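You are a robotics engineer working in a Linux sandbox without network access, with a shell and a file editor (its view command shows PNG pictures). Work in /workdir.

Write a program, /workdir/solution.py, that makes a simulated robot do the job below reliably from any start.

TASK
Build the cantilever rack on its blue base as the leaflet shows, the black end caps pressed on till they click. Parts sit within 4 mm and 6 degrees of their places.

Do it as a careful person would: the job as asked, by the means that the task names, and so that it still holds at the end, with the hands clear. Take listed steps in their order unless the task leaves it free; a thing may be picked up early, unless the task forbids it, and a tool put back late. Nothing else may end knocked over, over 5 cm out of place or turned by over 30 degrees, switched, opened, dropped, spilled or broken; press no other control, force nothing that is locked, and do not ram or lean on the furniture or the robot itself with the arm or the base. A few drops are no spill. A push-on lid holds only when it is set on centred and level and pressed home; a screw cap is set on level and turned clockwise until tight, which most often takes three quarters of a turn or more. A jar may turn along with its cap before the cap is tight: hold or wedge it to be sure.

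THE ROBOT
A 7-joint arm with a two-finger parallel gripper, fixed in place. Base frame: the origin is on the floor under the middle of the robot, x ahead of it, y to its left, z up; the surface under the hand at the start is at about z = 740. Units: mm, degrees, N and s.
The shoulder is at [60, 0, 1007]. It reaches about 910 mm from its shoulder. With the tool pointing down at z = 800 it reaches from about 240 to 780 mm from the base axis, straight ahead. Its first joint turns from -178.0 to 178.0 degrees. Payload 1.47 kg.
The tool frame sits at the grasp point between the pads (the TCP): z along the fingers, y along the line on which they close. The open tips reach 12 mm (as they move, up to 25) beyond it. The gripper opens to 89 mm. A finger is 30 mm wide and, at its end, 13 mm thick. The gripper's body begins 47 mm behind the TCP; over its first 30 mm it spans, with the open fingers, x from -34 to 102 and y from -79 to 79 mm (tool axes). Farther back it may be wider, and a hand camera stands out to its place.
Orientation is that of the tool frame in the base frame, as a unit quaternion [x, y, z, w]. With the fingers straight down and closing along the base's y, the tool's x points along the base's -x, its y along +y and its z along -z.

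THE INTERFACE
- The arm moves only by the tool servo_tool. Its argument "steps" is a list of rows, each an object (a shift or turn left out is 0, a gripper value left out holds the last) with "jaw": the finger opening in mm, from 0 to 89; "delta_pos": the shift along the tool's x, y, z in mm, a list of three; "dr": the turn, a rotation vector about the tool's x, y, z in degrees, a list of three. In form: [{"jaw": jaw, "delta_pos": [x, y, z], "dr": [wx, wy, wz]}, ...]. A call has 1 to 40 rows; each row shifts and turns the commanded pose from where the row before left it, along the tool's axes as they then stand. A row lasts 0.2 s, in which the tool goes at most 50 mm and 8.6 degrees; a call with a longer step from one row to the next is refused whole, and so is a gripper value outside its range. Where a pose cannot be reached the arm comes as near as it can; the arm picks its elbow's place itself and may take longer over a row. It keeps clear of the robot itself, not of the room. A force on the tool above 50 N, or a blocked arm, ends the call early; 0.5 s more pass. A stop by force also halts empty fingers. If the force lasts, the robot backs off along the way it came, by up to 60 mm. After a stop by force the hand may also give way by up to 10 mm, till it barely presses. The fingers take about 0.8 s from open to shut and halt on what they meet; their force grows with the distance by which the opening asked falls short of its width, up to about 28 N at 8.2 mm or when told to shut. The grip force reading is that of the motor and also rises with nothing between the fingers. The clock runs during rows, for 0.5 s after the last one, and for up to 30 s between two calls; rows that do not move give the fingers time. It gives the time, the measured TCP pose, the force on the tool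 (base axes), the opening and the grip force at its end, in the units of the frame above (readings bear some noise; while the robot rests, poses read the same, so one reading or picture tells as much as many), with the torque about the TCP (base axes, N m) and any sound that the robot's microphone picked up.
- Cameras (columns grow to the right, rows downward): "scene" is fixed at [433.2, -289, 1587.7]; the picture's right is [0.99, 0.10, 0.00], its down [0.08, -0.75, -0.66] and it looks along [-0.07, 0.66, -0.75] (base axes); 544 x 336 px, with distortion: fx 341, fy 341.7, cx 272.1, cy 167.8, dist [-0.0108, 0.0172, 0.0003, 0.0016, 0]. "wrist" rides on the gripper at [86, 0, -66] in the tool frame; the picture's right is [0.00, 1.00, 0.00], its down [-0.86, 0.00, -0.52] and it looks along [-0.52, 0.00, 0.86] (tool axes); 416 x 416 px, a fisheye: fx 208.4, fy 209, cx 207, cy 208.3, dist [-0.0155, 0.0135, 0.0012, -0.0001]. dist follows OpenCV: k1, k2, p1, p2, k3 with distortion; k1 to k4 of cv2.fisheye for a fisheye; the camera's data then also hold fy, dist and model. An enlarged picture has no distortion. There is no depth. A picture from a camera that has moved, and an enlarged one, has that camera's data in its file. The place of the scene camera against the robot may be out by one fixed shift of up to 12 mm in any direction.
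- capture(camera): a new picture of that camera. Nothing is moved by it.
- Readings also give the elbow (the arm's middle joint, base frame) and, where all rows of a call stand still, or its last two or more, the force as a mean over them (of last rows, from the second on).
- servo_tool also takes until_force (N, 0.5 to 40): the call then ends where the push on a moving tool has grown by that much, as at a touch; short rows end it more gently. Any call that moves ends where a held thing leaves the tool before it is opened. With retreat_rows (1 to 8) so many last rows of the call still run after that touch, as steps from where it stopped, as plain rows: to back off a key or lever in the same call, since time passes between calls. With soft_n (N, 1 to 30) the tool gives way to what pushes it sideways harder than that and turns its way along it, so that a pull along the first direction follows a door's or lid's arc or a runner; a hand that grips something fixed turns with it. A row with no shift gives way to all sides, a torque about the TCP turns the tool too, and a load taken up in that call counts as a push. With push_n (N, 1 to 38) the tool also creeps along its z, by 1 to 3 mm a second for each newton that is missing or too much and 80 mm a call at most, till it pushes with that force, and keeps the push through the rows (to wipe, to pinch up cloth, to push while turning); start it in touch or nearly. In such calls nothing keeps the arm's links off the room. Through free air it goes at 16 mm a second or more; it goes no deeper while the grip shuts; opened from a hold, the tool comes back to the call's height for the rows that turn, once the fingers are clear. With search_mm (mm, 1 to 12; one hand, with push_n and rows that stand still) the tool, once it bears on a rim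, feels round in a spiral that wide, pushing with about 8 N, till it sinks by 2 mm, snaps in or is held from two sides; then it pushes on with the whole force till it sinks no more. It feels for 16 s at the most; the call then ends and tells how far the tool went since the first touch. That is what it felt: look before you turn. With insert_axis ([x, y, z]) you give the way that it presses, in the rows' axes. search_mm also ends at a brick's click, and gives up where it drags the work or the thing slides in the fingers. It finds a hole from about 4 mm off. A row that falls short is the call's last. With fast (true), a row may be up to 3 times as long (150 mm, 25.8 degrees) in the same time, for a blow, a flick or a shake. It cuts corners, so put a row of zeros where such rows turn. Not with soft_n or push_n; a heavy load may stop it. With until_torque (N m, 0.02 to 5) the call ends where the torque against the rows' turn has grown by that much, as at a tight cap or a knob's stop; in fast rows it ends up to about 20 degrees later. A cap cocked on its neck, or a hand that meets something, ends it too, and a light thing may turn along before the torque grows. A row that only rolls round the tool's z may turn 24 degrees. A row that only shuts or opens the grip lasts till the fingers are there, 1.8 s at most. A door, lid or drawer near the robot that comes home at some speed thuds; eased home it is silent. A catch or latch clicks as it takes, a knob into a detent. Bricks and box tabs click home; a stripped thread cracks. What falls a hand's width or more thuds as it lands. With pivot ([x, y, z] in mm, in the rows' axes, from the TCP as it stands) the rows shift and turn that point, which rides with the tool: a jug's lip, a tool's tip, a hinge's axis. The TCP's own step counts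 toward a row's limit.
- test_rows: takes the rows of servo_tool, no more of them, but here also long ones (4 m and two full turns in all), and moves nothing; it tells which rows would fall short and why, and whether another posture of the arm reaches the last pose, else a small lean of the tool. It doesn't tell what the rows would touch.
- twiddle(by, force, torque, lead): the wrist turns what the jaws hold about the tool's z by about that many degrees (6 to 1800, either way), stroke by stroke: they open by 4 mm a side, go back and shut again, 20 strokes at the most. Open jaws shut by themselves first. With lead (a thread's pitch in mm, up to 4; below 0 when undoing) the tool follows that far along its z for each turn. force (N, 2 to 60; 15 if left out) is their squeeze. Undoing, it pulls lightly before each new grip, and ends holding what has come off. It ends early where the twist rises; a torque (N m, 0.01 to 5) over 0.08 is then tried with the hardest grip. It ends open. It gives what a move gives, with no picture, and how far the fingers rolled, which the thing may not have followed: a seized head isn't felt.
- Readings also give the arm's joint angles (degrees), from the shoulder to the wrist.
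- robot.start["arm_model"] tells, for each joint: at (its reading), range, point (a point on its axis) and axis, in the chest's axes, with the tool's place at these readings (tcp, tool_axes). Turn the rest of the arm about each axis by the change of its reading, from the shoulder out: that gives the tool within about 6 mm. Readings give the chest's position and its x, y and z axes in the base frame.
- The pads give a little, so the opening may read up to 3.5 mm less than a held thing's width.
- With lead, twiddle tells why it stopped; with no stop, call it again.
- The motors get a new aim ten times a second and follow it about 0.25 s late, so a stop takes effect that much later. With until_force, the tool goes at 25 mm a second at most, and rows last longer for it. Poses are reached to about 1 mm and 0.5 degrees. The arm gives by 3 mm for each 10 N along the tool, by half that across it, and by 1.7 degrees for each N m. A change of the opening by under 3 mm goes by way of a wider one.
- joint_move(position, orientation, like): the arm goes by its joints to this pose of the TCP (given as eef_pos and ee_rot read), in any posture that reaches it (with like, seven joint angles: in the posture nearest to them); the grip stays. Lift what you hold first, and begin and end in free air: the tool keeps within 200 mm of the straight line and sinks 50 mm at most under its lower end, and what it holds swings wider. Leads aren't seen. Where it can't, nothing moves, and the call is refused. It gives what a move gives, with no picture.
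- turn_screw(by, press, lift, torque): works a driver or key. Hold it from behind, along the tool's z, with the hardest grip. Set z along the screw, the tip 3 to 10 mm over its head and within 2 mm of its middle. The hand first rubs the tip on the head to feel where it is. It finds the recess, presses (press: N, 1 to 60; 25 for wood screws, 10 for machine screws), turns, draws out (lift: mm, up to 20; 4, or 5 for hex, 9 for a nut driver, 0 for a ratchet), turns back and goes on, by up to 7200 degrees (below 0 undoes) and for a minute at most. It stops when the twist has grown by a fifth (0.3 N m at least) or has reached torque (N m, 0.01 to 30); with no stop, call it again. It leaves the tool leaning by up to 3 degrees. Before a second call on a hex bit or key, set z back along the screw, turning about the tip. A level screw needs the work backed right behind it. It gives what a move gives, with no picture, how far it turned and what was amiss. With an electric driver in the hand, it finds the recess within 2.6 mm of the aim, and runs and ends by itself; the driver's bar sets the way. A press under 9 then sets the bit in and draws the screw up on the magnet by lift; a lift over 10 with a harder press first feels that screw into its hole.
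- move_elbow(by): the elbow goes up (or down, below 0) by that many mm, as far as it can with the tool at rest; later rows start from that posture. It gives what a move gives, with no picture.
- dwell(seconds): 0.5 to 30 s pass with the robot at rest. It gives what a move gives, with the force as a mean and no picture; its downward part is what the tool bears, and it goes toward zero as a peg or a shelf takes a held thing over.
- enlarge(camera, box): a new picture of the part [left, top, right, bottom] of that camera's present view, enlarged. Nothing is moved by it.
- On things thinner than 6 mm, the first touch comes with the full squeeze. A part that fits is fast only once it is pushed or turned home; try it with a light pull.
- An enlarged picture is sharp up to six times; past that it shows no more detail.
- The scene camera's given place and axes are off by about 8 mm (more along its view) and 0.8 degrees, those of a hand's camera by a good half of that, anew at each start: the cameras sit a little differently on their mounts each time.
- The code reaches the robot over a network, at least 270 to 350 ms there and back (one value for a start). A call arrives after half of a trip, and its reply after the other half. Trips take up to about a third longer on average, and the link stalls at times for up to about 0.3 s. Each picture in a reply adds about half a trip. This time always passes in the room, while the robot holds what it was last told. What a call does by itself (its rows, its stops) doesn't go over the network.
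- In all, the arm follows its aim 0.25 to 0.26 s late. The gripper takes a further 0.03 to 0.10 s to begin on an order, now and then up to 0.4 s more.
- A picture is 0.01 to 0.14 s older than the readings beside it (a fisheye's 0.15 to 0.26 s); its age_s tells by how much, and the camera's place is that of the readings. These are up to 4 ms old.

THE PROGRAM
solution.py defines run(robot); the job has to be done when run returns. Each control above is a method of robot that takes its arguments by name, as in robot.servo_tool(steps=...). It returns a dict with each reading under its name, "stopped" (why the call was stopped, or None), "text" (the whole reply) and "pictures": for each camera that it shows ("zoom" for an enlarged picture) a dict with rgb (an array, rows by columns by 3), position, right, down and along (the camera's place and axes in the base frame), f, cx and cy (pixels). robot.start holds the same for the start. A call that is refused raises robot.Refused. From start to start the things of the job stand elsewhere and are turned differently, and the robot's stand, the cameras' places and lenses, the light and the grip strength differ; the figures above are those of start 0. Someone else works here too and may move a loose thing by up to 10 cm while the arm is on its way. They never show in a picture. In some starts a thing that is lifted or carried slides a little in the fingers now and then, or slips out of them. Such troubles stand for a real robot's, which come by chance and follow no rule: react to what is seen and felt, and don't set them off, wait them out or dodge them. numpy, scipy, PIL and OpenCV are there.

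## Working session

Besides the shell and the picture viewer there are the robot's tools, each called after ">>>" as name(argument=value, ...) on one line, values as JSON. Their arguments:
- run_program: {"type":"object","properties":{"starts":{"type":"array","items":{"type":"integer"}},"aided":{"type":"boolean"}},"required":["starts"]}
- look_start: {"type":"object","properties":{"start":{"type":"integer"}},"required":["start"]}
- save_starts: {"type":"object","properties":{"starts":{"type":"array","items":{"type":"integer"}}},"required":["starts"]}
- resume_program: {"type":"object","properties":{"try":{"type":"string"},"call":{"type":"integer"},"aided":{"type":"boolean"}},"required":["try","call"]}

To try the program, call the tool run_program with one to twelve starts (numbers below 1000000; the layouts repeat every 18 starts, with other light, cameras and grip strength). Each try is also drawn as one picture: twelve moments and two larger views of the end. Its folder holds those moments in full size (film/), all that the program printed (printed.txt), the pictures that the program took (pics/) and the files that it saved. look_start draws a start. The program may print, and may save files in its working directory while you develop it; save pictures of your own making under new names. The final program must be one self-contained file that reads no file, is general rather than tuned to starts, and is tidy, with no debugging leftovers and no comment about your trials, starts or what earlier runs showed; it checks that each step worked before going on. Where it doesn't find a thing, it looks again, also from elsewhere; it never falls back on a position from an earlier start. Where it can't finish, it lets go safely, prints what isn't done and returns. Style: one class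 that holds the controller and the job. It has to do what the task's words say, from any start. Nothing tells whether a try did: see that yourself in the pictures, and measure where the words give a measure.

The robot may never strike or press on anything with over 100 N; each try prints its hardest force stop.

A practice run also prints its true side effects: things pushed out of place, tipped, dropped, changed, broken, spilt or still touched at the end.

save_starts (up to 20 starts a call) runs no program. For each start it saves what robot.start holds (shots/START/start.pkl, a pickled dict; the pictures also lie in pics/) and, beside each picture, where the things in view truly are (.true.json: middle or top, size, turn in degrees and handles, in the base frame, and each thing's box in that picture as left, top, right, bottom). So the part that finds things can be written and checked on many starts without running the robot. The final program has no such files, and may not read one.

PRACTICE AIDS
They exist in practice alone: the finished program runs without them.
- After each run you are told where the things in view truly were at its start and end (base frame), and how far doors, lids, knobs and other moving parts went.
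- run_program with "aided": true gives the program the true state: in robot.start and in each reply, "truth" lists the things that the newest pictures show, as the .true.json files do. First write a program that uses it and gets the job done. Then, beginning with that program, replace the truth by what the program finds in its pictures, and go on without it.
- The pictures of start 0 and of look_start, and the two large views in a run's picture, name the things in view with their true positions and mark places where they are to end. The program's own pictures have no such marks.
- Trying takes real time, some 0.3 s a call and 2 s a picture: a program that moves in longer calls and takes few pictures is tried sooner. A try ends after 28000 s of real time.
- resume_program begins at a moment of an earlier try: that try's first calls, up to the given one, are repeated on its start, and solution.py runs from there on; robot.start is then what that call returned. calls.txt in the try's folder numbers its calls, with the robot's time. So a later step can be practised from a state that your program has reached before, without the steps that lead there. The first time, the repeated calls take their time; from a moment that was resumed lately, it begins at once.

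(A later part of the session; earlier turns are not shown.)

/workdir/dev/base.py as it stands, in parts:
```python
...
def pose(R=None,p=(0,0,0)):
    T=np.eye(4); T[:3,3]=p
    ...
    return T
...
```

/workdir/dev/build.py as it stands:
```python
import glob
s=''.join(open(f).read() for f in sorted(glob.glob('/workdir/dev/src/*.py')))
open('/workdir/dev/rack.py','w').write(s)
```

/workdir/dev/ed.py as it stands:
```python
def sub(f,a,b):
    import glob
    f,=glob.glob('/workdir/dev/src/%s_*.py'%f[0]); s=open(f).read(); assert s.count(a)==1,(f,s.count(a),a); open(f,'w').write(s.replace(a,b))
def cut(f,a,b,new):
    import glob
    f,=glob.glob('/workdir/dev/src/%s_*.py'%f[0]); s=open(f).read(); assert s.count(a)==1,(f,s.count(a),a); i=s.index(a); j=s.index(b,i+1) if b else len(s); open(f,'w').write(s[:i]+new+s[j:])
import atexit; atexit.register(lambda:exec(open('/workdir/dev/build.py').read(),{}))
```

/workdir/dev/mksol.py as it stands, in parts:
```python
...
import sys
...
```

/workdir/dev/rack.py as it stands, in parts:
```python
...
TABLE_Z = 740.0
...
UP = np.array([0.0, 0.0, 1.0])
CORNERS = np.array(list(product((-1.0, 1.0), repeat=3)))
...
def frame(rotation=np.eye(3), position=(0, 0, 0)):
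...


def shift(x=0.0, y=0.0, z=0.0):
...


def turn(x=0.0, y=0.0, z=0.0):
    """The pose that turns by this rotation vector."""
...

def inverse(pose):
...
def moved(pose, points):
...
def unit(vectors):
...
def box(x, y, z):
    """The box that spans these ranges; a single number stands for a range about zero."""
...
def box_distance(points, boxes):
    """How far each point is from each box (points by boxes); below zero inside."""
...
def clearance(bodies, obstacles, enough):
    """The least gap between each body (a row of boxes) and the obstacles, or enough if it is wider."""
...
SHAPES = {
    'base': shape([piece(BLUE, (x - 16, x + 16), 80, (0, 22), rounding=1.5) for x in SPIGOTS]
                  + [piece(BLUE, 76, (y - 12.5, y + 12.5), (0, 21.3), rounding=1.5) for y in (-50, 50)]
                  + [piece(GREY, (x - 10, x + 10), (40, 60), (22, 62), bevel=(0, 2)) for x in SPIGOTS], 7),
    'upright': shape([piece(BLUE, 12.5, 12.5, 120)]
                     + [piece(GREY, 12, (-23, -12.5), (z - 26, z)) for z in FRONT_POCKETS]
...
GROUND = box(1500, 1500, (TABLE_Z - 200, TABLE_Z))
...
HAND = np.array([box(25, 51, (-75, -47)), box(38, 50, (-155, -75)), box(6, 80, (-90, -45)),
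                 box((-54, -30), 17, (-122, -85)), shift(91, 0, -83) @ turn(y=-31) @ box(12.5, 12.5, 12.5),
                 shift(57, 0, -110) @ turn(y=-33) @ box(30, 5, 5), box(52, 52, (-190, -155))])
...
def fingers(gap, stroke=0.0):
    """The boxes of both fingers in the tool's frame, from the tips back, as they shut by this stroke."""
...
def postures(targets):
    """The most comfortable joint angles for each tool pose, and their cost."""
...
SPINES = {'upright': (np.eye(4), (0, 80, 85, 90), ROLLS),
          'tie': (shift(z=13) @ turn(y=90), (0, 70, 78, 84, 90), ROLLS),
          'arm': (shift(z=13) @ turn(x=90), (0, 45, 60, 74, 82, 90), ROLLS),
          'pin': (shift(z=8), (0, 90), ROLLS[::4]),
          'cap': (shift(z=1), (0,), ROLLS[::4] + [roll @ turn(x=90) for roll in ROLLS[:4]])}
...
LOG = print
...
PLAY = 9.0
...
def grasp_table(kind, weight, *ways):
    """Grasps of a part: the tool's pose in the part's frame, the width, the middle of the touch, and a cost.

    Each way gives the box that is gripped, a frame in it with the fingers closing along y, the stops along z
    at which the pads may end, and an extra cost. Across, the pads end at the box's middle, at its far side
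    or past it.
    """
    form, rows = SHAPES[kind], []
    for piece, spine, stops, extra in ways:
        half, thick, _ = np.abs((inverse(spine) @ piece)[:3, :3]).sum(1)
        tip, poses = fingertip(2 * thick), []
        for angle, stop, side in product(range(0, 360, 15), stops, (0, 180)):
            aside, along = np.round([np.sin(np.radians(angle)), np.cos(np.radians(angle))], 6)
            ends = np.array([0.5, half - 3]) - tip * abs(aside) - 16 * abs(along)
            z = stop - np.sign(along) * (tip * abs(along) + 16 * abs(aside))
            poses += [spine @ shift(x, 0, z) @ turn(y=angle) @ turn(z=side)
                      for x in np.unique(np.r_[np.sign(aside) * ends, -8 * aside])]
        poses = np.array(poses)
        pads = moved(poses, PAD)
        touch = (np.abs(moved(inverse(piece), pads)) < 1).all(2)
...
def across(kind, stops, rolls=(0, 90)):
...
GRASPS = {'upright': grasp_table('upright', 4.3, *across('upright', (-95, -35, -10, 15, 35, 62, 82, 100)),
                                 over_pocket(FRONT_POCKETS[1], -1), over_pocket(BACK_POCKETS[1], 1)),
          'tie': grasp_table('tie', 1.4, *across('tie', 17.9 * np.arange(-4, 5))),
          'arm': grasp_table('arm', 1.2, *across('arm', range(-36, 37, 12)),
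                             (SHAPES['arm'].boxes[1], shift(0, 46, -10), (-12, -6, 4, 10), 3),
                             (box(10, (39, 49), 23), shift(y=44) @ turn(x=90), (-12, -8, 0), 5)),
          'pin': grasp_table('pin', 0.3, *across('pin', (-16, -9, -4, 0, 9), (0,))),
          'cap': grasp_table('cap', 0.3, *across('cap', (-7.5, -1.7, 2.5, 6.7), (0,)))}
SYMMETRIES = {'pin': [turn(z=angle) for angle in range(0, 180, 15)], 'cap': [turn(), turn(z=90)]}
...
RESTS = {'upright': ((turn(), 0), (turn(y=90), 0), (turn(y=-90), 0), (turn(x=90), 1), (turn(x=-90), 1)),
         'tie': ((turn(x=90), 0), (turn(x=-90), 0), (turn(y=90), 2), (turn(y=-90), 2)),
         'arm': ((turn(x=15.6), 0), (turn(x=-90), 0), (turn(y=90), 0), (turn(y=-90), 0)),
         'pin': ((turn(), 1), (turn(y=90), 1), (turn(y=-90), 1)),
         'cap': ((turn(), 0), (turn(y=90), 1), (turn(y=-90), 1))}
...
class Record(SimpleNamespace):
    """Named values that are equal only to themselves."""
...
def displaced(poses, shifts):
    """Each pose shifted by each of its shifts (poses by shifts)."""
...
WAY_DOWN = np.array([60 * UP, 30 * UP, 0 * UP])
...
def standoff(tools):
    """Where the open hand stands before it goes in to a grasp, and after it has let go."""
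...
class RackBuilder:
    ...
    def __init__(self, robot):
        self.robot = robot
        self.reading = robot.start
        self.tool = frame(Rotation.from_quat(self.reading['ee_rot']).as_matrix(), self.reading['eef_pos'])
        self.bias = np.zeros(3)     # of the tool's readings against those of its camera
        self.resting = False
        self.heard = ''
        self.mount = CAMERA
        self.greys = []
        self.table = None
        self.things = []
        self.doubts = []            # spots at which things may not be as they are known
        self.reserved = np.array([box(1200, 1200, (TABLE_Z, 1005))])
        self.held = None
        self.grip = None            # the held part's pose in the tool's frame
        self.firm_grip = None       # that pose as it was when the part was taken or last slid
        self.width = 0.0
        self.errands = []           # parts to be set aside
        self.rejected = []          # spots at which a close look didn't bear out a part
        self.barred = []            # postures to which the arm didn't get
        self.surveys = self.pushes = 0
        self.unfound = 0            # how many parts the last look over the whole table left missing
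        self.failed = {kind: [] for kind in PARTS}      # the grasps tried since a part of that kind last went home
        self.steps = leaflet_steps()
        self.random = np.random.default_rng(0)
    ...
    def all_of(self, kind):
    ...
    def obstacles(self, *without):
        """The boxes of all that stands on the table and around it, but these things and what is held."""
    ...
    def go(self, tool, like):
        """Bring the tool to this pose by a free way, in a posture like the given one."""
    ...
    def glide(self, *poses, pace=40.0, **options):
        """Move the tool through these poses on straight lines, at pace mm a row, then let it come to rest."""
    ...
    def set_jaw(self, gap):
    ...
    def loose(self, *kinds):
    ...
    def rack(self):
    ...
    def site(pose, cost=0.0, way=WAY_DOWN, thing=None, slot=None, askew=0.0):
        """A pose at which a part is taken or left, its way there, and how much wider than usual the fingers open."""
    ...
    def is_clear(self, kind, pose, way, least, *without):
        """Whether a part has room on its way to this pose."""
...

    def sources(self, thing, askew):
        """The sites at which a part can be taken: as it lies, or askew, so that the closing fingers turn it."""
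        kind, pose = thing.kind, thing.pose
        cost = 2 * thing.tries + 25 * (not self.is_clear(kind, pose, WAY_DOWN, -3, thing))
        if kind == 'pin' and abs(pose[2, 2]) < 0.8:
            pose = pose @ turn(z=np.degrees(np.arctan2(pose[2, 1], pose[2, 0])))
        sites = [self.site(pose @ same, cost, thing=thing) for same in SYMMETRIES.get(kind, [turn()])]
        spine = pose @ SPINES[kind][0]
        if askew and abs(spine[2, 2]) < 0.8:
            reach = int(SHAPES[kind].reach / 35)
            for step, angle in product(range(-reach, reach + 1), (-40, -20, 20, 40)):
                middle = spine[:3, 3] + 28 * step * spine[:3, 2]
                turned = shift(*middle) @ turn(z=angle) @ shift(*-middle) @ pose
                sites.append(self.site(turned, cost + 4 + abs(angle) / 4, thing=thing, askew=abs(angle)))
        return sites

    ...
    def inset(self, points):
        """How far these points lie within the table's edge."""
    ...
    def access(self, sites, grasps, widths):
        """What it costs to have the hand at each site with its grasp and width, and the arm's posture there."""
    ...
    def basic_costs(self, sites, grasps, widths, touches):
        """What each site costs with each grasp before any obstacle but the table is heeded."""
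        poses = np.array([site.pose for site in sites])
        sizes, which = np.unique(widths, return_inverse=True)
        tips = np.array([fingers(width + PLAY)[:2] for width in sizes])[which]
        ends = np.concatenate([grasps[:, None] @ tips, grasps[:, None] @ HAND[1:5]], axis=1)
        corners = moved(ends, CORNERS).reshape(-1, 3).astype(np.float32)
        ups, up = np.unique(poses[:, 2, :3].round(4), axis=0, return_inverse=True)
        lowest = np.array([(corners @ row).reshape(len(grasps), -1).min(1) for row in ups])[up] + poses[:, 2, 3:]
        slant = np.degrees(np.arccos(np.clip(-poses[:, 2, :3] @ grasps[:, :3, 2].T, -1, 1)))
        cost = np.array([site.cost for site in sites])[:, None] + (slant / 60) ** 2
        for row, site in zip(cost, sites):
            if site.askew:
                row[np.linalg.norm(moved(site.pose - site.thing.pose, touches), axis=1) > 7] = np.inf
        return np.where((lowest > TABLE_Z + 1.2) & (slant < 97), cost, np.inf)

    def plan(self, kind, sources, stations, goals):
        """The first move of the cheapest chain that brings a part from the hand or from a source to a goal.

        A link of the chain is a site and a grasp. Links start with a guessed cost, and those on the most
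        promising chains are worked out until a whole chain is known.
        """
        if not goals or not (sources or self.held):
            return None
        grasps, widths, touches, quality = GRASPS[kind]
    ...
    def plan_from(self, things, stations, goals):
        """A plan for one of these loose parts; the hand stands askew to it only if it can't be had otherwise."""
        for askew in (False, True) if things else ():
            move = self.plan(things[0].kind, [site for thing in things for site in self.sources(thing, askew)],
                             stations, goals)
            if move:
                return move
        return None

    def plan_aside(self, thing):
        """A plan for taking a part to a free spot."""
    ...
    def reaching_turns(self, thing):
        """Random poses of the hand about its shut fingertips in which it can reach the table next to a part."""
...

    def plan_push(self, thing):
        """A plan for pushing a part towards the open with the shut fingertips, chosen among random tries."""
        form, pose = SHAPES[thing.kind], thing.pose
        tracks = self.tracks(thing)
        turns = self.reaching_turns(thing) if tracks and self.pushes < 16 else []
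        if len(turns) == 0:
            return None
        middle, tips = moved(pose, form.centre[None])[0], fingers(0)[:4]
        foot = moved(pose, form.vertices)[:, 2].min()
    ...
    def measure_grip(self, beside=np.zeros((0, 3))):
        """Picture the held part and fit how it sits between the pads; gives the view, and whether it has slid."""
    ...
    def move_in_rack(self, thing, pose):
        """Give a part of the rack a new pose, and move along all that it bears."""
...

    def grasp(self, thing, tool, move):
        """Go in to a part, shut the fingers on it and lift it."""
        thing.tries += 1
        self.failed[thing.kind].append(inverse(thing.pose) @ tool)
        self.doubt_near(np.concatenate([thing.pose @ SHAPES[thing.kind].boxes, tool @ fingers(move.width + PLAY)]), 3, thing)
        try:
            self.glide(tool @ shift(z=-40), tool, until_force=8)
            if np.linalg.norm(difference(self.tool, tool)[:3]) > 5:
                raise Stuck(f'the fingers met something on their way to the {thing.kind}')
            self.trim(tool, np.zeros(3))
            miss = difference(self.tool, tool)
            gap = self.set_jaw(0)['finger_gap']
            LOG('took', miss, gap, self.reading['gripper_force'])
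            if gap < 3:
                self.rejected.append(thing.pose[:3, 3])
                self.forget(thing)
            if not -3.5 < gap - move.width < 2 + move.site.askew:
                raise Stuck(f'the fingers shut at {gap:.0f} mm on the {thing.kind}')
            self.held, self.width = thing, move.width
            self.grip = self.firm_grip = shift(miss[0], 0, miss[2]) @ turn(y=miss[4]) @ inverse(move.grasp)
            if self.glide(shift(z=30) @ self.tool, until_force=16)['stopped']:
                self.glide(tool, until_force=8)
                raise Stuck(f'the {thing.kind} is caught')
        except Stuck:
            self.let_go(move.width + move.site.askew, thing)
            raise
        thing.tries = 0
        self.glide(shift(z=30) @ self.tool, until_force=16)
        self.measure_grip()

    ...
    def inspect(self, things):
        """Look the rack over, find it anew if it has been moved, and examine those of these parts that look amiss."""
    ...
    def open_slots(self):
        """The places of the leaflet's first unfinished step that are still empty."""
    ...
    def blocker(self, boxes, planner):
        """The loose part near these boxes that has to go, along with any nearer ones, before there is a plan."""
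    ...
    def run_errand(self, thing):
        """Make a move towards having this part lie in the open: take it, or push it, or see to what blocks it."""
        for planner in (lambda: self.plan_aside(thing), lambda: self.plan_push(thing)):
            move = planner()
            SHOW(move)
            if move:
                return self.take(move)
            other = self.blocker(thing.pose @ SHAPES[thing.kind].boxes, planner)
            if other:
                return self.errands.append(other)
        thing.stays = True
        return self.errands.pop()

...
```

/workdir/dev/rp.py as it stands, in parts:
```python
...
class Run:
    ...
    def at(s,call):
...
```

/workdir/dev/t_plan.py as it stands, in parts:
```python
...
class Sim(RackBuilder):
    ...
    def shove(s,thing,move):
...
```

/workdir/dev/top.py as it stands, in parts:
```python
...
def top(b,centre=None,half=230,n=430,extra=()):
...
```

```bash
cd /workdir/dev; export OMP_NUM_THREADS=1 OPENBLAS_NUM_THREADS=1; cat > /tmp/e.py <<'E'
from ed import *
sub('e',"""'pin': grasp_table('pin', 0.3, *across('pin', (-16, -9, -4, 0, 9), (0,))),""","""'pin': grasp_table('pin', 0.3, *across('pin', (-16, -9, -4, 0, 9), (0,)),
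                             (box(7, 7, 19), turn(x=90), (-11, 0, 11), 4, (90, 270))),""")
sub('e',"""    at which the pads may end, and an extra cost. Across, the pads end at the box's middle, at its far side
    or past it.
""","""    at which the pads may end, an extra cost, and perhaps the only angles from which the hand may come.
    Across, the pads end at the box's middle, at its far side or past it.
""")
sub('e',"for piece, spine, stops, extra in ways:","for piece, spine, stops, extra, *angles in ways:")
sub('e',"product(range(0, 360, 15), stops, (0, 180))","product(*angles or [range(0, 360, 15)], stops, (0, 180))")
sub('i',"""                row[np.linalg.norm(moved(site.pose - site.thing.pose, touches), axis=1) > 7] = np.inf
""","""                row[np.linalg.norm(moved(site.pose - site.thing.pose, touches), axis=1) > 7] = np.inf
                row[np.abs(grasps[:, :3, 1] @ SPINES[site.thing.kind][0][:3, 2]) > 0.5] = np.inf
""")
sub('i',"""    def plan_push(self, thing):""",'''    def plan_shove(self, thing):
        """A plan for shoving the rack a little away from a part that lies on the table hard by its base."""
        middle = moved(thing.pose, SHAPES[thing.kind].centre[None])
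        rails = self.steps[0][0].part.pose @ SHAPES['base'].boxes[:4]
        distances = box_distance(middle, rails)[0]
        if self.shoves > 1 or distances.min() > 25 or middle[0, 2] > TABLE_Z + 20:
            return None
        nearest = moved(rails, np.clip(moved(inverse(rails), middle), -1, 1))[distances.argmin(), 0]
        way, turns = unit((nearest - middle[0]) * (1, 1, 0)), self.reaching_turns(thing)
        aside = self.random.uniform(-70, 70, (len(turns), 1, 1))
        tools = displaced(turns, np.r_[nearest[:2], TABLE_Z + 4] + aside * np.cross(UP, way))[:, 0]
        ahead = (moved(tools[:, None] @ fingers(0)[:4], CORNERS) - nearest) @ way
        tools = displaced(tools, -(ahead.max((1, 2)) + np.array([[3], [-1]])).T[..., None] * way)
        low = rails @ shift(z=-0.4)
        good = np.flatnonzero(clearance(tools[:, 1:] @ fingers(0)[:2], low, 1) < 0)[:600]
        if len(good) == 0:
            return None
        sites = [self.site(np.eye(4), way=0 * WAY_DOWN)] * len(good)
        cost, joints = self.access(sites, tools[good, 0], np.full(len(good), -PLAY))
        cost += np.abs(aside[good, 0, 0]) / 15
        k = cost.argmin()
        return Record(tool=tools[good[k], 0], stroke=24 * way, joints=joints[k]) if np.isfinite(cost[k]) else None

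    def plan_push(self, thing):''')
sub('j',"""    def grasp(self, thing, tool, move):""",'''    def shove(self, move):
        """Set the shut fingertips against the base, shove the rack along the table and find it anew."""
        base, tool = self.steps[0][0].part, move.tool
        self.shoves += 1
        self.set_jaw(0)
        self.go(standoff(tool), move.joints)
        if not self.glide(tool @ shift(z=-40), tool, until_force=6)['stopped']:
            self.glide(shift(*move.stroke) @ tool, pace=3, until_force=20)
            LOG('shoved', (self.tool - tool)[:3, 3], self.reading['force'])
            self.move_in_rack(base, shift(*0.6 * (self.tool - tool)[:2, 3]) @ base.pose)
            self.glide(tool, pace=10)
        self.glide(tool @ shift(z=-40), standoff(tool), pace=20)
        self.inspect([])

    def grasp(self, thing, tool, move):''')
sub('f',"self.surveys = self.pushes = 0","self.surveys = self.pushes = self.shoves = 0")
cut('k','        """Make a move towards having this part lie in the open','        thing.stays = True','''        """Make a move towards having this part lie in the open: take it, make room for it, or push it."""
        for planner, act in ((self.plan_aside, self.take), (self.plan_shove, self.shove), (self.plan_push, self.take)):
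            move = planner(thing)
            SHOW(move if act == self.take else None)
            if move:
                return act(move)
            other = self.blocker(thing.pose @ SHAPES[thing.kind].boxes, lambda: planner(thing))
            if other:
                return self.errands.append(other)
''')
E
PYTHONPATH=. python3 /tmp/e.py; cat > t29.py <<'E'
from rp import *
from top import top
print({k:len(v[0]) for k,v in GRASPS.items()})
G=GRASPS['pin']; print(np.c_[G[0][G[1]>30][:,:3,3],G[0][G[1]>30][:,:3,2],G[3][G[1]>30]].round(1))
r=Run('023_start168')
I=[]
for c in (846,868,1474):
    b=r.at(c); b.shoves=0; t=min(b.all_of('pin'),key=lambda t:np.linalg.norm(t.pose[:3,3]-(380,332,748)))
    t0=time.time(); m=b.plan_aside(t); print('aside',m and (m.cost,m.width),time.time()-t0)
    t0=time.time(); m=b.plan_shove(t); print(m and (m.tool[:3,2:].T,m.stroke,m.joints),time.time()-t0)
    I.append(top(b,t.pose[:3,3],150,extra=m.tool@np.r_[fingers(0),HAND] if m else ()))
    if m:
        base=b.steps[0][0].part; b.move_in_rack(base,shift(*m.stroke*.7)@base.pose); m=b.plan_aside(t); print('  then',m and (m.cost,m.width))
cv2.imwrite('/tmp/m.png',np.hstack(I)[...,::-1])
E
python3 t29.py
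```

```text
{'upright': 903, 'tie': 1120, 'arm': 1332, 'pin': 180, 'cap': 118}
[[-20.4  11.   -0.    1.   -0.    0.    5.8]
 [ -8.   11.   -0.    1.   -0.    0.    5.6]
 [-20.4  11.   -0.    1.   -0.    0.    5.8]
 [ -8.   11.   -0.    1.   -0.    0.    5.6]
 [-23.9   0.    0.    1.   -0.    0.    6.3]
 [-20.4   0.    0.    1.   -0.    0.    5.5]
 [ -8.    0.    0.    1.   -0.    0.    5.3]
 [-23.9   0.    0.    1.   -0.    0.    6.3]
 [-20.4   0.    0.    1.   -0.    0.    5.5]
 [ -8.    0.    0.    1.   -0.    0.    5.3]
 [-20.4 -11.    0.    1.   -0.    0.    6.1]
 [ -8.  -11.    0.    1.   -0.    0.    5.8]
 [-20.4 -11.    0.    1.   -0.    0.    6.1]
 [ -8.  -11.    0.    1.   -0.    0.    5.8]
 [  8.   11.   -0.   -1.    0.   -0.    5.8]
 [ 20.4  11.   -0.   -1.    0.   -0.    6.1]
 [  8.   11.   -0.   -1.    0.   -0.    5.8]
 [ 20.4  11.   -0.   -1.    0.   -0.    6.1]
 [  8.    0.    0.   -1.    0.   -0.    5.3]
 [ 20.4   0.    0.   -1.    0.   -0.    5.5]
 [ 23.9   0.    0.   -1.    0.   -0.    6.3]
 [  8.    0.    0.   -1.    0.   -0.    5.3]
 [ 20.4   0.    0.   -1.    0.   -0.    5.5]
 [ 23.9   0.    0.   -1.    0.   -0.    6.3]
 [  8.  -11.    0.   -1.    0.   -0.    5.6]
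 [ 20.4 -11.    0.   -1.    0.   -0.    5.8]
 [  8.  -11.    0.   -1.    0.   -0.    5.6]
 [ 20.4 -11.    0.   -1.    0.   -0.    5.8]]
aside None 2.0792813301086426
(array([[ -0.32,  -0.29,  -0.9 ],
       [419.17, 321.17, 773.31]]), array([-16.02, -17.87,  -0.  ]), array([41.76, 37.06,  0.  , 96.62,  0.09, 71.88, -4.66])) 1.9752769470214844
pin [311. 143. 759.] [ 0.02 -0.    1.  ] r 289
pin [619. -41. 747.] [1. 0. 0.] r 560
pin [386. 333. 748.] [-1.   -0.01 -0.  ] r 465
  then None
aside None 1.8602643013000488
(array([[ -0.25,  -0.31,  -0.92],
       [363.58, 370.3 , 773.02]]), array([-16.02, -17.87,  -0.  ]), array([50.77, 35.12,  0.  , 99.8 , -0.26, 68.85,  1.32])) 1.9962613582611084
pin [311. 143. 759.] [ 0.02 -0.    1.  ] r 289
pin [619. -41. 747.] [1. 0. 0.] r 560
pin [378. 332. 749.] [-1.   -0.04 -0.02] r 459
  then None
aside None 1.925405502319336
(array([[ -0.21,  -0.36,  -0.91],
       [418.75, 321.56, 773.29]]), array([-16.02, -17.87,  -0.  ]), array([44.74, 35.44,  0.  , 99.41, -6.82, 68.95, -5.09])) 2.021601915359497
pin [378. 332. 749.] [-1.   -0.01  0.04] r 459
  then None
```

View /tmp/m.png

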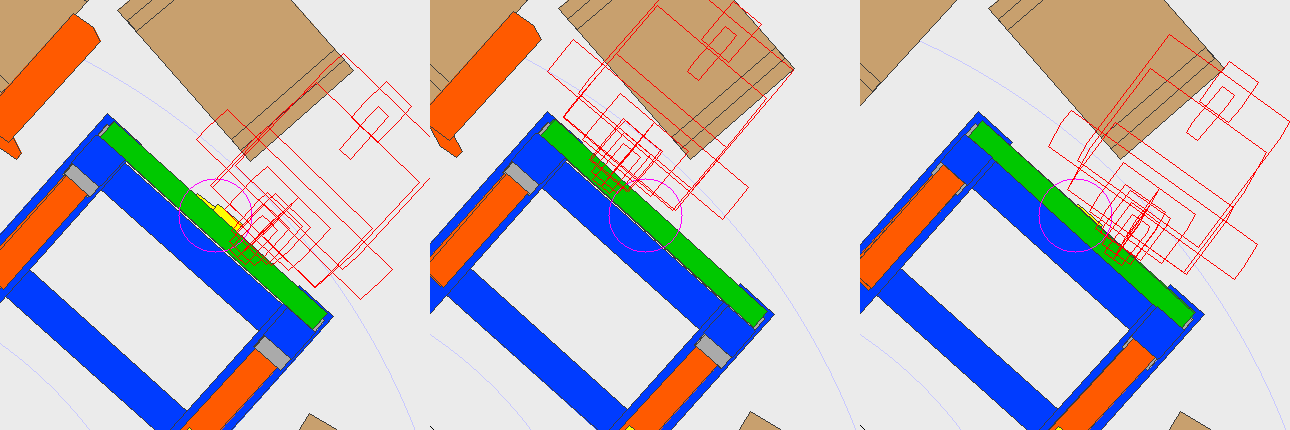

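```bash
cd /workdir/dev; export OMP_NUM_THREADS=1 OPENBLAS_NUM_THREADS=1; cat > /tmp/e.py <<'E'
from ed import *
sub('e',"(-11, 0, 11), 4","(-12, 0, 12), 4")
sub('i',"stroke=24 * way,","stroke=(28, 18)[self.shoves] * way,")
E
PYTHONPATH=. python3 /tmp/e.py; python3 t29.py | grep -A9 "^aside" | grep -E "aside|then"
cat > t30.py <<'E'
# random lying parts near the rack at several stages: is there any way to get them?
from rp import *
from top import top
import sys
r=Run(sys.argv[1]); rng=np.random.default_rng(int(sys.argv[2])); N=int(sys.argv[3])
snaps=sorted(glob.glob(r.dir+'/snap/*.pkl')); calls=[int(x[-8:-4]) for x in snaps]
res=[];I=[]
while len(res)<N:
    b=r.at(rng.choice(calls[len(calls)//4:])); b.shoves=b.pushes=0
    if b.held or not b.open_slots(): continue
    kind=b.open_slots()[0].kind
    if not b.loose(kind): continue
    t=b.loose(kind)[0]; t.tries=0; t.stays=False; base=b.steps[0][0].part; form=SHAPES[kind]
    rest=RESTS[kind][rng.integers(len(RESTS[kind]))][0] if kind not in('pin','upright') else turn(y=90)
    p=turn(z=rng.uniform(0,360))@rest
    p[:3,3]=moved(base.pose,np.array([[*rng.uniform((-170,-140),(170,140)),0]]))[0]-UP*moved(p,form.vertices)[:,2].min()
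    solid=b.obstacles(t); gap=lambda p:clearance((p@form.boxes)[None],solid,5)[0]
    if gap(p)<0 or b.inset(p[:3,3])<15: continue
    if kind=='pin' and rng.random()<.7:
        if rng.random()<.7: p=frame(base.pose[:3,:3]@(turn(z=90*rng.integers(4))@rest)[:3,:3],p[:3,3])
        d=np.cross(p[:3,2],UP)
        for k in range(150):
            if gap(shift(*d)@p)<0: break
            p=shift(*d)@p
        if gap(p)<0 or b.inset(p[:3,3])<15: continue
    t.pose=p; story=''; im=top(b,p[:3,3],200,320) if 0 else None
    for k in range(6):
        if b.plan_aside(t): story+='G'; break
        m=b.plan_shove(t)
        if m: story+='s'; b.shoves+=1; b.move_in_rack(base,shift(*m.stroke*.75)@base.pose); continue
        m=b.plan_push(t)
        if m: story+='p'; t.pose=shift(*m.site.way[1]*.9)@t.pose; continue
        story+='X'; break
    res.append(story); print(kind,len(b.rack()),(inverse(base.pose)@p)[:2,3].round(),story,flush=True)
    if story[-1]!='G':
        import io,contextlib
        with contextlib.redirect_stdout(io.StringIO()): I.append(top(b,t.pose[:3,3],200,320))
print(sum(s[-1]=='G' for s in res),'of',len(res))
if I: I=I[:8]; I+=[0*I[0]]*(-len(I)%4); cv2.imwrite('/tmp/n%s.png'%sys.argv[2],np.vstack([np.hstack(I[k:k+4]) for k in range(0,len(I),4)])[...,::-1])
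E
(timeout 500 python3 t30.py 023_start168 1 40 > /tmp/o1 2>&1 & timeout 500 python3 t30.py 023_start155 2 40 > /tmp/o2 2>&1; wait); grep -v " G$" /tmp/o1 /tmp/o2
```

```text
aside None 1.9880287647247314
  then None
aside None 1.8762822151184082
  then None
aside None 2.05313777923584
  then None
/tmp/o1:pin 7 [-45. -24.] X
/tmp/o1:pin 16 [-66. -11.] X
/tmp/o1:pin 11 [  86. -120.] sG
/tmp/o1:pin 16 [47. 85.] pG
/tmp/o1:pin 12 [-138.   54.] X
/tmp/o1:pin 12 [-55.  10.] X
/tmp/o1:pin 16 [-66.   6.] X
/tmp/o1:pin 12 [135.  72.] sG
/tmp/o1:pin 8 [178.  36.] pG
/tmp/o1:pin 16 [-67.  17.] X
/tmp/o1:pin 8 [-36.   9.] ssX
/tmp/o1:pin 12 [161.  31.] pX
/tmp/o1:pin 12 [-36. -91.] sG
/tmp/o1:pin 16 [-95. -93.] pG
/tmp/o1:pin 12 [43. 85.] ppG
/tmp/o1:arm 14 [-158.  -35.] pspG
/tmp/o1:pin 12 [-5. -8.] pX
/tmp/o1:pin 12 [-97. -88.] pppppp
/tmp/o1:pin 12 [-21. -22.] X
/tmp/o1:pin 12 [-137.    4.] X
/tmp/o1:pin 11 [-30. -99.] sG
/tmp/o1:pin 16 [152. 113.] pG
/tmp/o1:pin 16 [-162.  100.] ppX
/tmp/o1:pin 12 [ 69. 129.] sG
/tmp/o1:27 of 40
/tmp/o2:pin 12 [135.  76.] sG
/tmp/o2:pin 12 [139. -64.] pG
/tmp/o2:pin 7 [-10.  98.] ppG
/tmp/o2:pin 12 [-114.   88.] pG
/tmp/o2:pin 15 [ -9. -91.] sG
/tmp/o2:pin 16 [-129.   57.] X
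/tmp/o2:pin 12 [ 32. -91.] sG
/tmp/o2:pin 12 [  51. -106.] sG
/tmp/o2:pin 8 [-137.   17.] sG
/tmp/o2:pin 15 [136.  63.] sG
/tmp/o2:pin 15 [ 105. -109.] sG
/tmp/o2:pin 16 [-53. -25.] X
/tmp/o2:cap 17 [132. -57.] pppppp
/tmp/o2:37 of 40
```

```bash
cd /workdir/dev; export OMP_NUM_THREADS=1 OPENBLAS_NUM_THREADS=1; cat > t31.py <<'E'
from rp import *
r=Run('023_start168')
b=r.at(868); b.shoves=0; t=min(b.all_of('pin'),key=lambda t:np.linalg.norm(t.pose[:3,3]-(380,332,748)))
base=b.steps[0][0].part; m=b.plan_shove(t)
G,W,T,Q=GRASPS['pin']; print((W>30).sum())
for k in range(3):
    b.move_in_rack(base,shift(*m.stroke*.5)@base.pose); print((inverse(base.pose)@t.pose)[:3,3])
    S=b.sources(t,False); B=b.basic_costs(S,G,W,T); i,j=np.nonzero(np.isfinite(B)&(W>30))
    tools=np.array([S[k].pose for k in i])@G[j]; obs=np.concatenate([b.obstacles(t),[GROUND]])
    gf=clearance(tools[:,None]@fingers(47,9),obs,6); gh=clearance(tools[:,None]@HAND,obs,16); c,J=b.access([S[k] for k in i],G[j],W[j])
    if k==1: print(np.c_[tools[:,:3,2]@base.pose[:3,:3],G[j][:,:2,3],gf,gh,postures(tools)[1],c].round(1))
    print(np.isfinite(c).sum())
E
python3 t31.py; python3 -c "
import cv2,numpy as np
cv2.imwrite('/tmp/m.png',np.vstack([cv2.imread('/tmp/n1.png'),cv2.imread('/tmp/n2.png')]))"
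```

```text
28
[-7.48 85.51  8.79]
0
[-7.48 99.51  8.79]
[[ -0.   -0.   -1.   20.4  12.    4.2 -16.8   0.    inf]
 [ -0.   -0.   -1.   20.4  12.    4.2 -16.8   1.8   inf]
 [ -0.   -0.   -1.   20.4   0.    4.3 -13.8   0.    inf]
 [ -0.   -0.   -1.   23.9   0.    4.2 -10.3   0.    inf]
 [ -0.   -0.   -1.   20.4   0.    4.3 -13.8   1.7   inf]
 [ -0.   -0.   -1.   23.9   0.    4.2 -10.3   1.8   inf]
 [ -0.   -0.   -1.   20.4 -12.    4.6 -13.8   0.    inf]
 [ -0.   -0.   -1.   20.4 -12.    4.6 -13.8   1.6   inf]
 [ -0.    0.3  -1.   20.4   0.    0.6 -20.3   1.3   inf]
 [ -0.    0.3  -1.   23.9   0.    3.5 -23.8   1.3   inf]
 [ -0.    0.3  -1.   20.4   0.    0.6 -20.3   1.3   inf]
 [ -0.    0.3  -1.   23.9   0.    3.5 -23.8   1.3   inf]
 [ -0.    0.3  -1.   20.4 -12.    3.7 -16.9   1.2   inf]
 [ -0.    0.3  -1.   20.4 -12.    3.7 -16.9   1.4   inf]
 [ -0.    0.5  -0.9  20.4 -12.    3.1 -22.6   2.5   inf]
 [ -0.    0.5  -0.9  20.4 -12.    3.1 -22.6   2.5   inf]
 [ -0.    0.7  -0.7  20.4 -12.    2.9 -10.8   3.8   inf]
 [ -0.    0.7  -0.7  20.4 -12.    2.9 -10.8   3.8   inf]
 [ -0.    0.9  -0.5  20.4 -12.    3.1  -9.3   inf   inf]
 [  0.   -0.9  -0.5 -20.4 -12.    3.1  -2.7   inf   inf]
 [ -0.   -0.7  -0.7 -20.4 -12.    2.9 -13.1   0.    inf]
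 [ -0.   -0.7  -0.7 -20.4 -12.    2.9  14.1   2.1   inf]
 [ -0.   -0.5  -0.9 -20.4 -12.    3.1  14.    0.    inf]
 [ -0.   -0.5  -0.9 -20.4 -12.    3.1  16.    2.3   inf]
 [ -0.   -0.3  -1.  -23.9   0.    3.9  14.5   0.    inf]
 [ -0.   -0.3  -1.  -20.4   0.    0.6  13.6   0.    inf]
 [ -0.   -0.3  -1.  -23.9   0.    3.9  14.5   2.3   inf]
 [ -0.   -0.3  -1.  -20.4   0.    0.6  13.6   2.2   inf]
 [ -0.   -0.3  -1.  -20.4 -12.    3.7   2.    0.    inf]
 [ -0.   -0.3  -1.  -20.4 -12.    3.7   2.    2.4   inf]]
0
[ -7.48 113.51   8.79]
1
```

View /tmp/m.png

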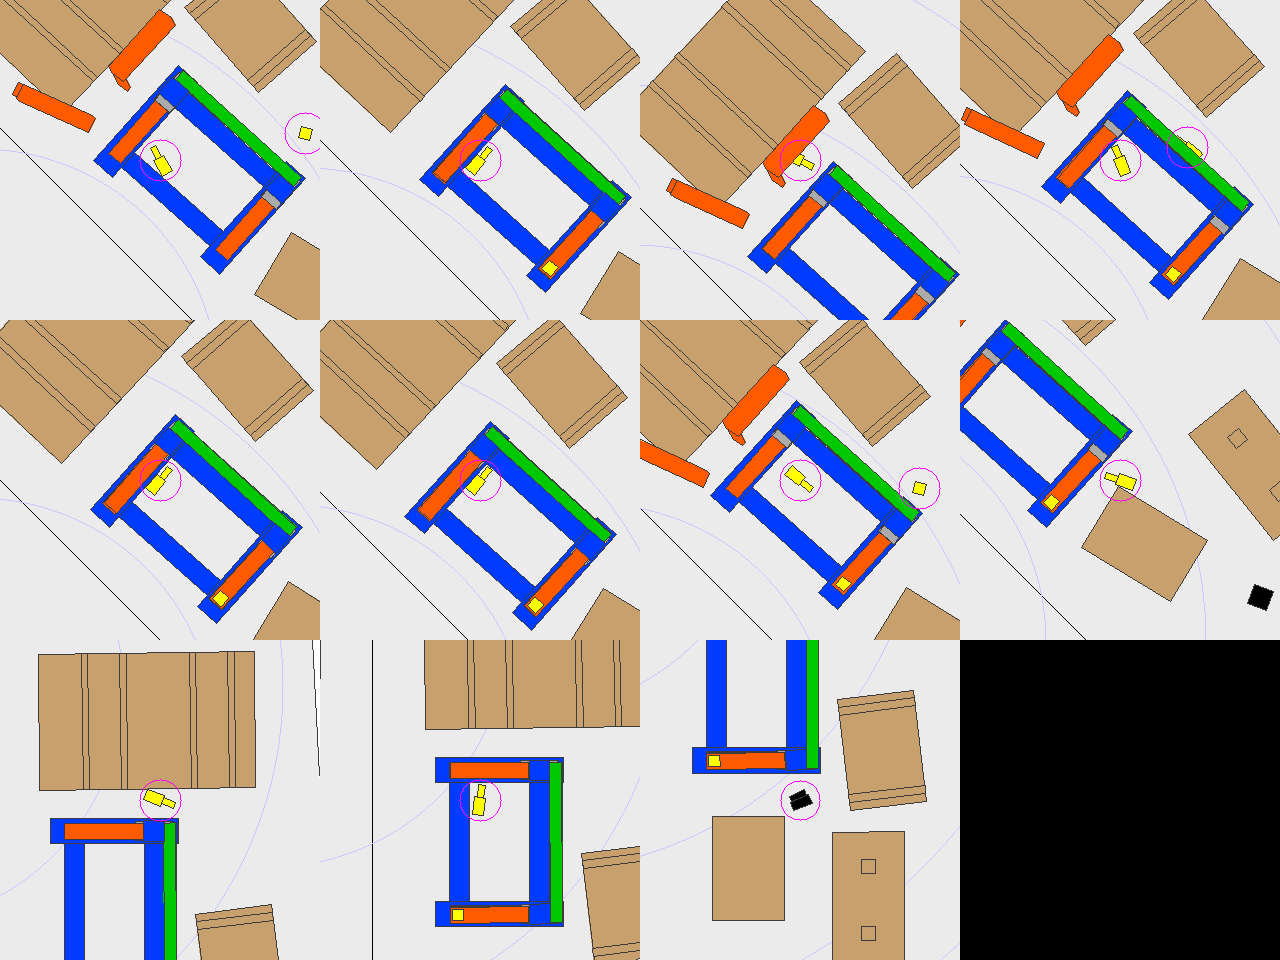

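```bash
cd /workdir; ls runs/023_start168/film runs/023_start168/pics | head -30
```

```text
runs/023_start168/film:
00_0s.png
01_51s.png
02_96s.png
03_231s.png
04_357s.png
05_556s.png
06_766s.png
07_946s.png
08_1166s.png
09_1595s.png
10_1962s.png
11_2409s.png

runs/023_start168/pics:
000_scene.json
000_scene.png
000_wrist.json
000_wrist.png
005_zoom.json
005_zoom.png
008_zoom.json
008_zoom.png
012_zoom.json
012_zoom.png
016_zoom.json
016_zoom.png
019_zoom.json
019_zoom.png
023_zoom.json
```

```bash
cd /workdir/dev; export OMP_NUM_THREADS=1 OPENBLAS_NUM_THREADS=1; cat > /tmp/e.py <<'E'
from ed import *
cut('i','    def sources(self, thing, askew):','        if kind == \'pin\' and abs','''    def sources(self, thing, awkward):
        """The sites at which a part can be taken as it lies and lifted straight up.

        The awkward ones are lifted aslant, or have the hand askew, so that the closing fingers turn the part.
        """
        kind, pose = thing.kind, thing.pose
        cost = 2 * thing.tries + 25 * (not self.is_clear(kind, pose, WAY_DOWN, -3, thing))
''')
sub('i',"""        sites = [self.site(pose @ same, cost, thing=thing) for same in SYMMETRIES.get(kind, [turn()])]
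""","""        ways = [(WAY_DOWN, cost)]
        if awkward:
            slanted = [moved(turn(z=heading) @ turn(y=lean), WAY_DOWN) for heading in range(0, 360, 45) for lean in (25, 50)]
            ways += [(way, 2 * thing.tries + 3) for way in slanted if self.is_clear(kind, pose, way, -1.5, thing)]
        sites = [self.site(pose @ same, price, way, thing) for way, price in ways for same in SYMMETRIES.get(kind, [turn()])]
""")
sub('i',"if askew and abs(spine[2, 2]) < 0.8:","if awkward and abs(spine[2, 2]) < 0.8:")
cut('i','''        """A plan for one of these loose parts; the hand''','''                             stations, goals)''','''        """A plan for one of these loose parts; an awkward one only if there is no other."""
        for awkward in (False, True) if things else ():
            move = self.plan(things[0].kind, [site for thing in things for site in self.sources(thing, awkward)],
''')
sub('j',"if self.glide(shift(z=30) @ self.tool, until_force=16)['stopped']:","if self.glide(shift(*move.site.way[1]) @ self.tool, until_force=16)['stopped']:")
sub('j',"        self.glide(shift(z=30) @ self.tool, until_force=16)\n        self.measure_grip()","        self.glide(shift(*move.site.way[1]) @ self.tool, until_force=16)\n        self.measure_grip()")
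E
PYTHONPATH=. python3 /tmp/e.py;  python3 t29.py | grep -A9 "^aside" | grep -E "aside|then"; (timeout 500 python3 t30.py 023_start168 1 40 > /tmp/o1 2>&1 & timeout 500 python3 t30.py 023_start155 2 40 > /tmp/o2 2>&1; wait); grep -v " G$" /tmp/o1 /tmp/o2
```

```text
aside None 2.3802173137664795
  then (np.float64(17.341656157499845), np.float64(38.0))
aside None 2.0740127563476562
  then (np.float64(16.904767762288458), np.float64(38.0))
aside None 1.9872419834136963
  then (np.float64(17.061607611070354), np.float64(38.0))
/tmp/o1:pin 7 [-45. -24.] X
/tmp/o1:pin 16 [-66. -11.] X
/tmp/o1:pin 11 [  86. -120.] sG
/tmp/o1:pin 16 [47. 85.] pG
/tmp/o1:pin 12 [-138.   54.] X
/tmp/o1:pin 12 [-55.  10.] X
/tmp/o1:pin 16 [-66.   6.] X
/tmp/o1:pin 12 [135.  72.] sG
/tmp/o1:pin 8 [178.  36.] pG
/tmp/o1:pin 16 [-67.  17.] X
/tmp/o1:pin 8 [-36.   9.] ssX
/tmp/o1:pin 12 [161.  31.] pX
/tmp/o1:pin 12 [-36. -91.] sG
/tmp/o1:pin 16 [-95. -93.] pG
/tmp/o1:pin 12 [43. 85.] ppG
/tmp/o1:arm 14 [-158.  -35.] pspG
/tmp/o1:pin 12 [-5. -8.] pX
/tmp/o1:pin 12 [-97. -88.] pppppp
/tmp/o1:pin 12 [-21. -22.] X
/tmp/o1:pin 12 [-137.    4.] X
/tmp/o1:pin 11 [-30. -99.] sG
/tmp/o1:pin 16 [152. 113.] pG
/tmp/o1:pin 16 [-162.  100.] ppX
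/tmp/o1:pin 12 [ 69. 129.] sG
/tmp/o1:27 of 40
/tmp/o2:pin 12 [135.  76.] sG
/tmp/o2:pin 12 [139. -64.] pG
/tmp/o2:pin 7 [-10.  98.] ppG
/tmp/o2:pin 12 [-114.   88.] pG
/tmp/o2:pin 15 [ -9. -91.] sG
/tmp/o2:pin 16 [-129.   57.] X
/tmp/o2:pin 12 [ 32. -91.] sG
/tmp/o2:pin 12 [  51. -106.] sG
/tmp/o2:pin 8 [-137.   17.] sG
/tmp/o2:pin 15 [136.  63.] sG
/tmp/o2:pin 15 [ 105. -109.] sG
/tmp/o2:pin 16 [-53. -25.] X
/tmp/o2:cap 17 [132. -57.] pppppp
/tmp/o2:37 of 40
```

```bash
cd /workdir/dev; python3 mksol.py 3300
```

```text
(no output)
```

>>> run_program(starts=[145,148,157,159], aided=true)

```text
start 145: the program ran to its end; ended at 1630 s after 860 calls; force stops 0; side effects: none; picture: runs/024_start145/film.png
truly, at the start (base frame, mm): blue rack base middle [398.0, 310.0, 771.0], turned -41.0 degrees; blue upright middle [443.0, 121.0, 860.0], turned -152.0 degrees; blue upright middle [685.0, 326.0, 860.0], turned -179.0 degrees; orange arm middle [310.0, 548.0, 774.0], turned -99.0 degrees; yellow stop pin middle [704.0, 66.0, 759.0], turned 174.0 degrees; orange arm middle [104.0, 547.0, 750.0], turned -123.0 degrees; yellow stop pin middle [336.0, 186.0, 759.0], turned -77.0 degrees; orange arm middle [109.0, 456.0, 750.0], turned -147.0 degrees; yellow stop pin middle [396.0, 150.0, 759.0], turned -122.0 degrees; orange arm middle [187.0, 592.0, 750.0], turned -63.0 degrees; yellow stop pin middle [567.0, 283.0, 759.0], turned 25.0 degrees; orange arm middle [297.0, 717.0, 750.0], turned -95.0 degrees; yellow stop pin middle [627.0, -94.0, 759.0], turned 103.0 degrees; orange arm middle [390.0, 482.0, 760.0], turned -74.0 degrees; yellow stop pin middle [609.0, -18.0, 759.0], turned 84.0 degrees; green back tie middle [498.0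, 405.0, 762.0], turned -35.0 degrees
truly, at the end (base frame, mm): blue rack base middle [398.0, 311.0, 771.0], turned -41.0 degrees; blue upright middle [498.0, 289.0, 882.0], turned -41.0 degrees; blue upright middle [361.0, 406.0, 882.0], turned -41.0 degrees; orange arm middle [322.0, 360.0, 798.0], turned -41.0 degrees; yellow stop pin middle [433.0, 212.0, 823.0], turned -157.0 degrees; orange arm middle [459.0, 243.0, 798.0], turned -41.0 degrees; yellow stop pin middle [431.0, 212.0, 979.0], turned 15.0 degrees; orange arm middle [458.0, 242.0, 876.0], turned -41.0 degrees; yellow stop pin middle [296.0, 329.0, 901.0], turned 142.0 degrees; orange arm middle [322.0, 359.0, 876.0], turned -41.0 degrees; yellow stop pin middle [295.0, 329.0, 979.0], turned 167.0 degrees; orange arm middle [457.0, 242.0, 954.0], turned -41.0 degrees; yellow stop pin middle [432.0, 212.0, 901.0], turned -161.0 degrees; orange arm middle [321.0, 359.0, 954.0], turned -41.0 degrees; yellow stop pin middle [296.0, 330.0, 823.0], turned 159.0 degrees; green back tie middle [443.0, 363.0, 917.0], turned -41.0 degrees
The rack is built.
177 real 1182 cpu 200

start 148: the program ran to its end; ended at 1256 s after 743 calls; force stops 0; side effects: none; picture: runs/024_start148/film.png
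truly, at the start (base frame, mm): blue rack base middle [245.0, 393.0, 771.0], turned -11.0 degrees; blue upright middle [683.0, 520.0, 860.0], turned 31.0 degrees; blue upright middle [517.0, 502.0, 878.0], turned -161.0 degrees; orange arm middle [-59.0, 323.0, 755.0], turned 99.0 degrees; yellow stop pin middle [455.0, 469.0, 759.0], turned 1.0 degrees; orange arm middle [15.0, 476.0, 765.0], turned 5.0 degrees; yellow stop pin middle [487.0, 296.0, 759.0], turned 9.0 degrees; orange arm middle [-21.0, 585.0, 755.0], turned -106.0 degrees; yellow stop pin middle [400.0, 526.0, 759.0], turned -33.0 degrees; orange arm middle [-119.0, 392.0, 750.0], turned 103.0 degrees; yellow stop pin middle [646.0, 412.0, 759.0], turned 142.0 degrees; orange arm middle [-104.0, 470.0, 750.0], turned 45.0 degrees; yellow stop pin middle [570.0, 311.0, 759.0], turned 17.0 degrees; orange arm middle [92.0, 604.0, 763.0], turned 102.0 degrees; yellow stop pin middle [397.0, 287.0, 759.0], turned -52.0 degrees; green back tie middle [412.0, 665.0, 747.0], turned -90.0 degrees
truly, at the end (base frame, mm): blue rack base middle [245.0, 393.0, 771.0], turned -11.0 degrees; blue upright middle [342.0, 425.0, 882.0], turned -11.0 degrees; blue upright middle [165.0, 458.0, 882.0], turned -11.0 degrees; orange arm middle [331.0, 365.0, 798.0], turned -11.0 degrees; yellow stop pin middle [324.0, 324.0, 979.0], turned -41.0 degrees; orange arm middle [154.0, 396.0, 954.0], turned -11.0 degrees; yellow stop pin middle [146.0, 359.0, 901.0], turned 45.0 degrees; orange arm middle [154.0, 397.0, 876.0], turned -11.0 degrees; yellow stop pin middle [146.0, 358.0, 979.0], turned -179.0 degrees; orange arm middle [154.0, 398.0, 798.0], turned -11.0 degrees; yellow stop pin middle [323.0, 326.0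, 901.0], turned -127.0 degrees; orange arm middle [330.0, 364.0, 876.0], turned -11.0 degrees; yellow stop pin middle [146.0, 359.0, 823.0], turned 166.0 degrees; orange arm middle [331.0, 363.0, 954.0], turned -11.0 degrees; yellow stop pin middle [324.0, 326.0, 823.0], turned 58.0 degrees; green back tie middle [257.0, 461.0, 917.0], turned -11.0 degrees
The rack is built.
151 real 790 cpu 81

start 157: the program ran to its end; ended at 1877 s after 1070 calls; force stops 0; side effects: none; picture: runs/024_start157/film.png
truly, at the start (base frame, mm): blue rack base middle [277.0, 412.0, 771.0], turned -1.0 degrees; blue upright middle [557.0, 466.0, 860.0], turned 159.0 degrees; blue upright middle [665.0, 439.0, 860.0], turned -164.0 degrees; orange arm middle [-104.0, 425.0, 755.0], turned 92.0 degrees; yellow stop pin middle [678.0, 288.0, 759.0], turned 169.0 degrees; orange arm middle [-52.0, 311.0, 759.0], turned 107.0 degrees; yellow stop pin middle [447.0, 660.0, 759.0], turned -71.0 degrees; orange arm middle [59.0, 310.0, 755.0], turned 78.0 degrees; yellow stop pin middle [310.0, 294.0, 759.0], turned 41.0 degrees; orange arm middle [12.0, 548.0, 762.0], turned -161.0 degrees; yellow stop pin middle [532.0, 313.0, 759.0], turned -90.0 degrees; orange arm middle [-129.0, 527.0, 750.0], turned 174.0 degrees; yellow stop pin middle [609.0, 393.0, 759.0], turned -126.0 degrees; orange arm middle [102.0, 533.0, 762.0], turned 140.0 degrees; yellow stop pin middle [366.0, 287.0, 759.0], turned -92.0 degrees; green back tie middle [272.0, 534.0, 762.0], turned -1.0 degrees
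truly, at the end (base frame, mm): blue rack base middle [277.0, 412.0, 771.0], turned -1.0 degrees; blue upright middle [189.0, 463.0, 882.0], turned -1.0 degrees; blue upright middle [368.0, 458.0, 882.0], turned -1.0 degrees; orange arm middle [187.0, 402.0, 798.0], turned -1.0 degrees; yellow stop pin middle [366.0, 358.0, 823.0], turned -93.0 degrees; orange arm middle [366.0, 396.0, 954.0], turned -1.0 degrees; yellow stop pin middle [186.0, 361.0, 979.0], turned 88.0 degrees; orange arm middle [187.0, 400.0, 954.0], turned -1.0 degrees; yellow stop pin middle [366.0, 357.0, 979.0], turned 12.0 degrees; orange arm middle [367.0, 397.0, 876.0], turned -1.0 degrees; yellow stop pin middle [187.0, 361.0, 901.0], turned -52.0 degrees; orange arm middle [187.0, 401.0, 876.0], turned -1.0 degrees; yellow stop pin middle [366.0, 357.0, 901.0], turned 22.0 degrees; orange arm middle [366.0, 398.0, 798.0], turned -1.0 degrees; yellow stop pin middle [185.0, 363.0, 823.0], turned -59.0 degrees; green back tie middle [279.0, 482.0, 817.0], turned -1.0 degrees
The rack is built.
219 real 1264 cpu 159

start 159: the program ran to its end; ended at 2157 s after 1198 calls; force stops 0; side effects: none; picture: runs/024_start159/film.png
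truly, at the start (base frame, mm): blue rack base middle [350.0, -270.0, 771.0], turned -90.0 degrees; blue upright middle [452.0, -548.0, 878.0], turned 39.0 degrees; blue upright middle [565.0, -638.0, 860.0], turned 96.0 degrees; orange arm middle [488.0, 131.0, 750.0], turned 40.0 degrees; yellow stop pin middle [232.0, -541.0, 759.0], turned 171.0 degrees; orange arm middle [217.0, -273.0, 750.0], turned 0.0 degrees; yellow stop pin middle [502.0, -427.0, 759.0], turned 95.0 degrees; orange arm middle [336.0, 120.0, 750.0], turned 150.0 degrees; yellow stop pin middle [582.0, -499.0, 759.0], turned -22.0 degrees; orange arm middle [454.0, -106.0, 774.0], turned 44.0 degrees; yellow stop pin middle [351.0, -671.0, 759.0], turned 16.0 degrees; orange arm middle [559.0, 65.0, 750.0], turned 176.0 degrees; yellow stop pin middle [339.0, -407.0, 759.0], turned -7.0 degrees; orange arm middle [384.0, -101.0, 759.0], turned 50.0 degrees; yellow stop pin middle [229.0, -508.0, 759.0], turned -131.0 degrees; green back tie middle [500.0, -281.0, 762.0], turned -98.0 degrees
truly, at the end (base frame, mm): blue rack base middle [350.0, -270.0, 771.0], turned -90.0 degrees; blue upright middle [399.0, -180.0, 882.0], turned -90.0 degrees; blue upright middle [399.0, -360.0, 882.0], turned -90.0 degrees; orange arm middle [338.0, -180.0, 798.0], turned -90.0 degrees; yellow stop pin middle [299.0, -360.0, 823.0], turned 129.0 degrees; orange arm middle [337.0, -360.0, 876.0], turned -90.0 degrees; yellow stop pin middle [298.0, -360.0, 901.0], turned -3.0 degrees; orange arm middle [338.0, -360.0, 798.0], turned -90.0 degrees; yellow stop pin middle [297.0, -181.0, 979.0], turned -108.0 degrees; orange arm middle [336.0, -360.0, 954.0], turned -90.0 degrees; yellow stop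 pin middle [297.0, -361.0, 979.0], turned 65.0 degrees; orange arm middle [337.0, -180.0, 876.0], turned -90.0 degrees; yellow stop pin middle [298.0, -180.0, 901.0], turned -43.0 degrees; orange arm middle [336.0, -180.0, 954.0], turned -90.0 degrees; yellow stop pin middle [298.0, -180.0, 823.0], turned -67.0 degrees; green back tie middle [420.0, -270.0, 817.0], turned -90.0 degrees
The rack is built.
239 real 1451 cpu 222
```

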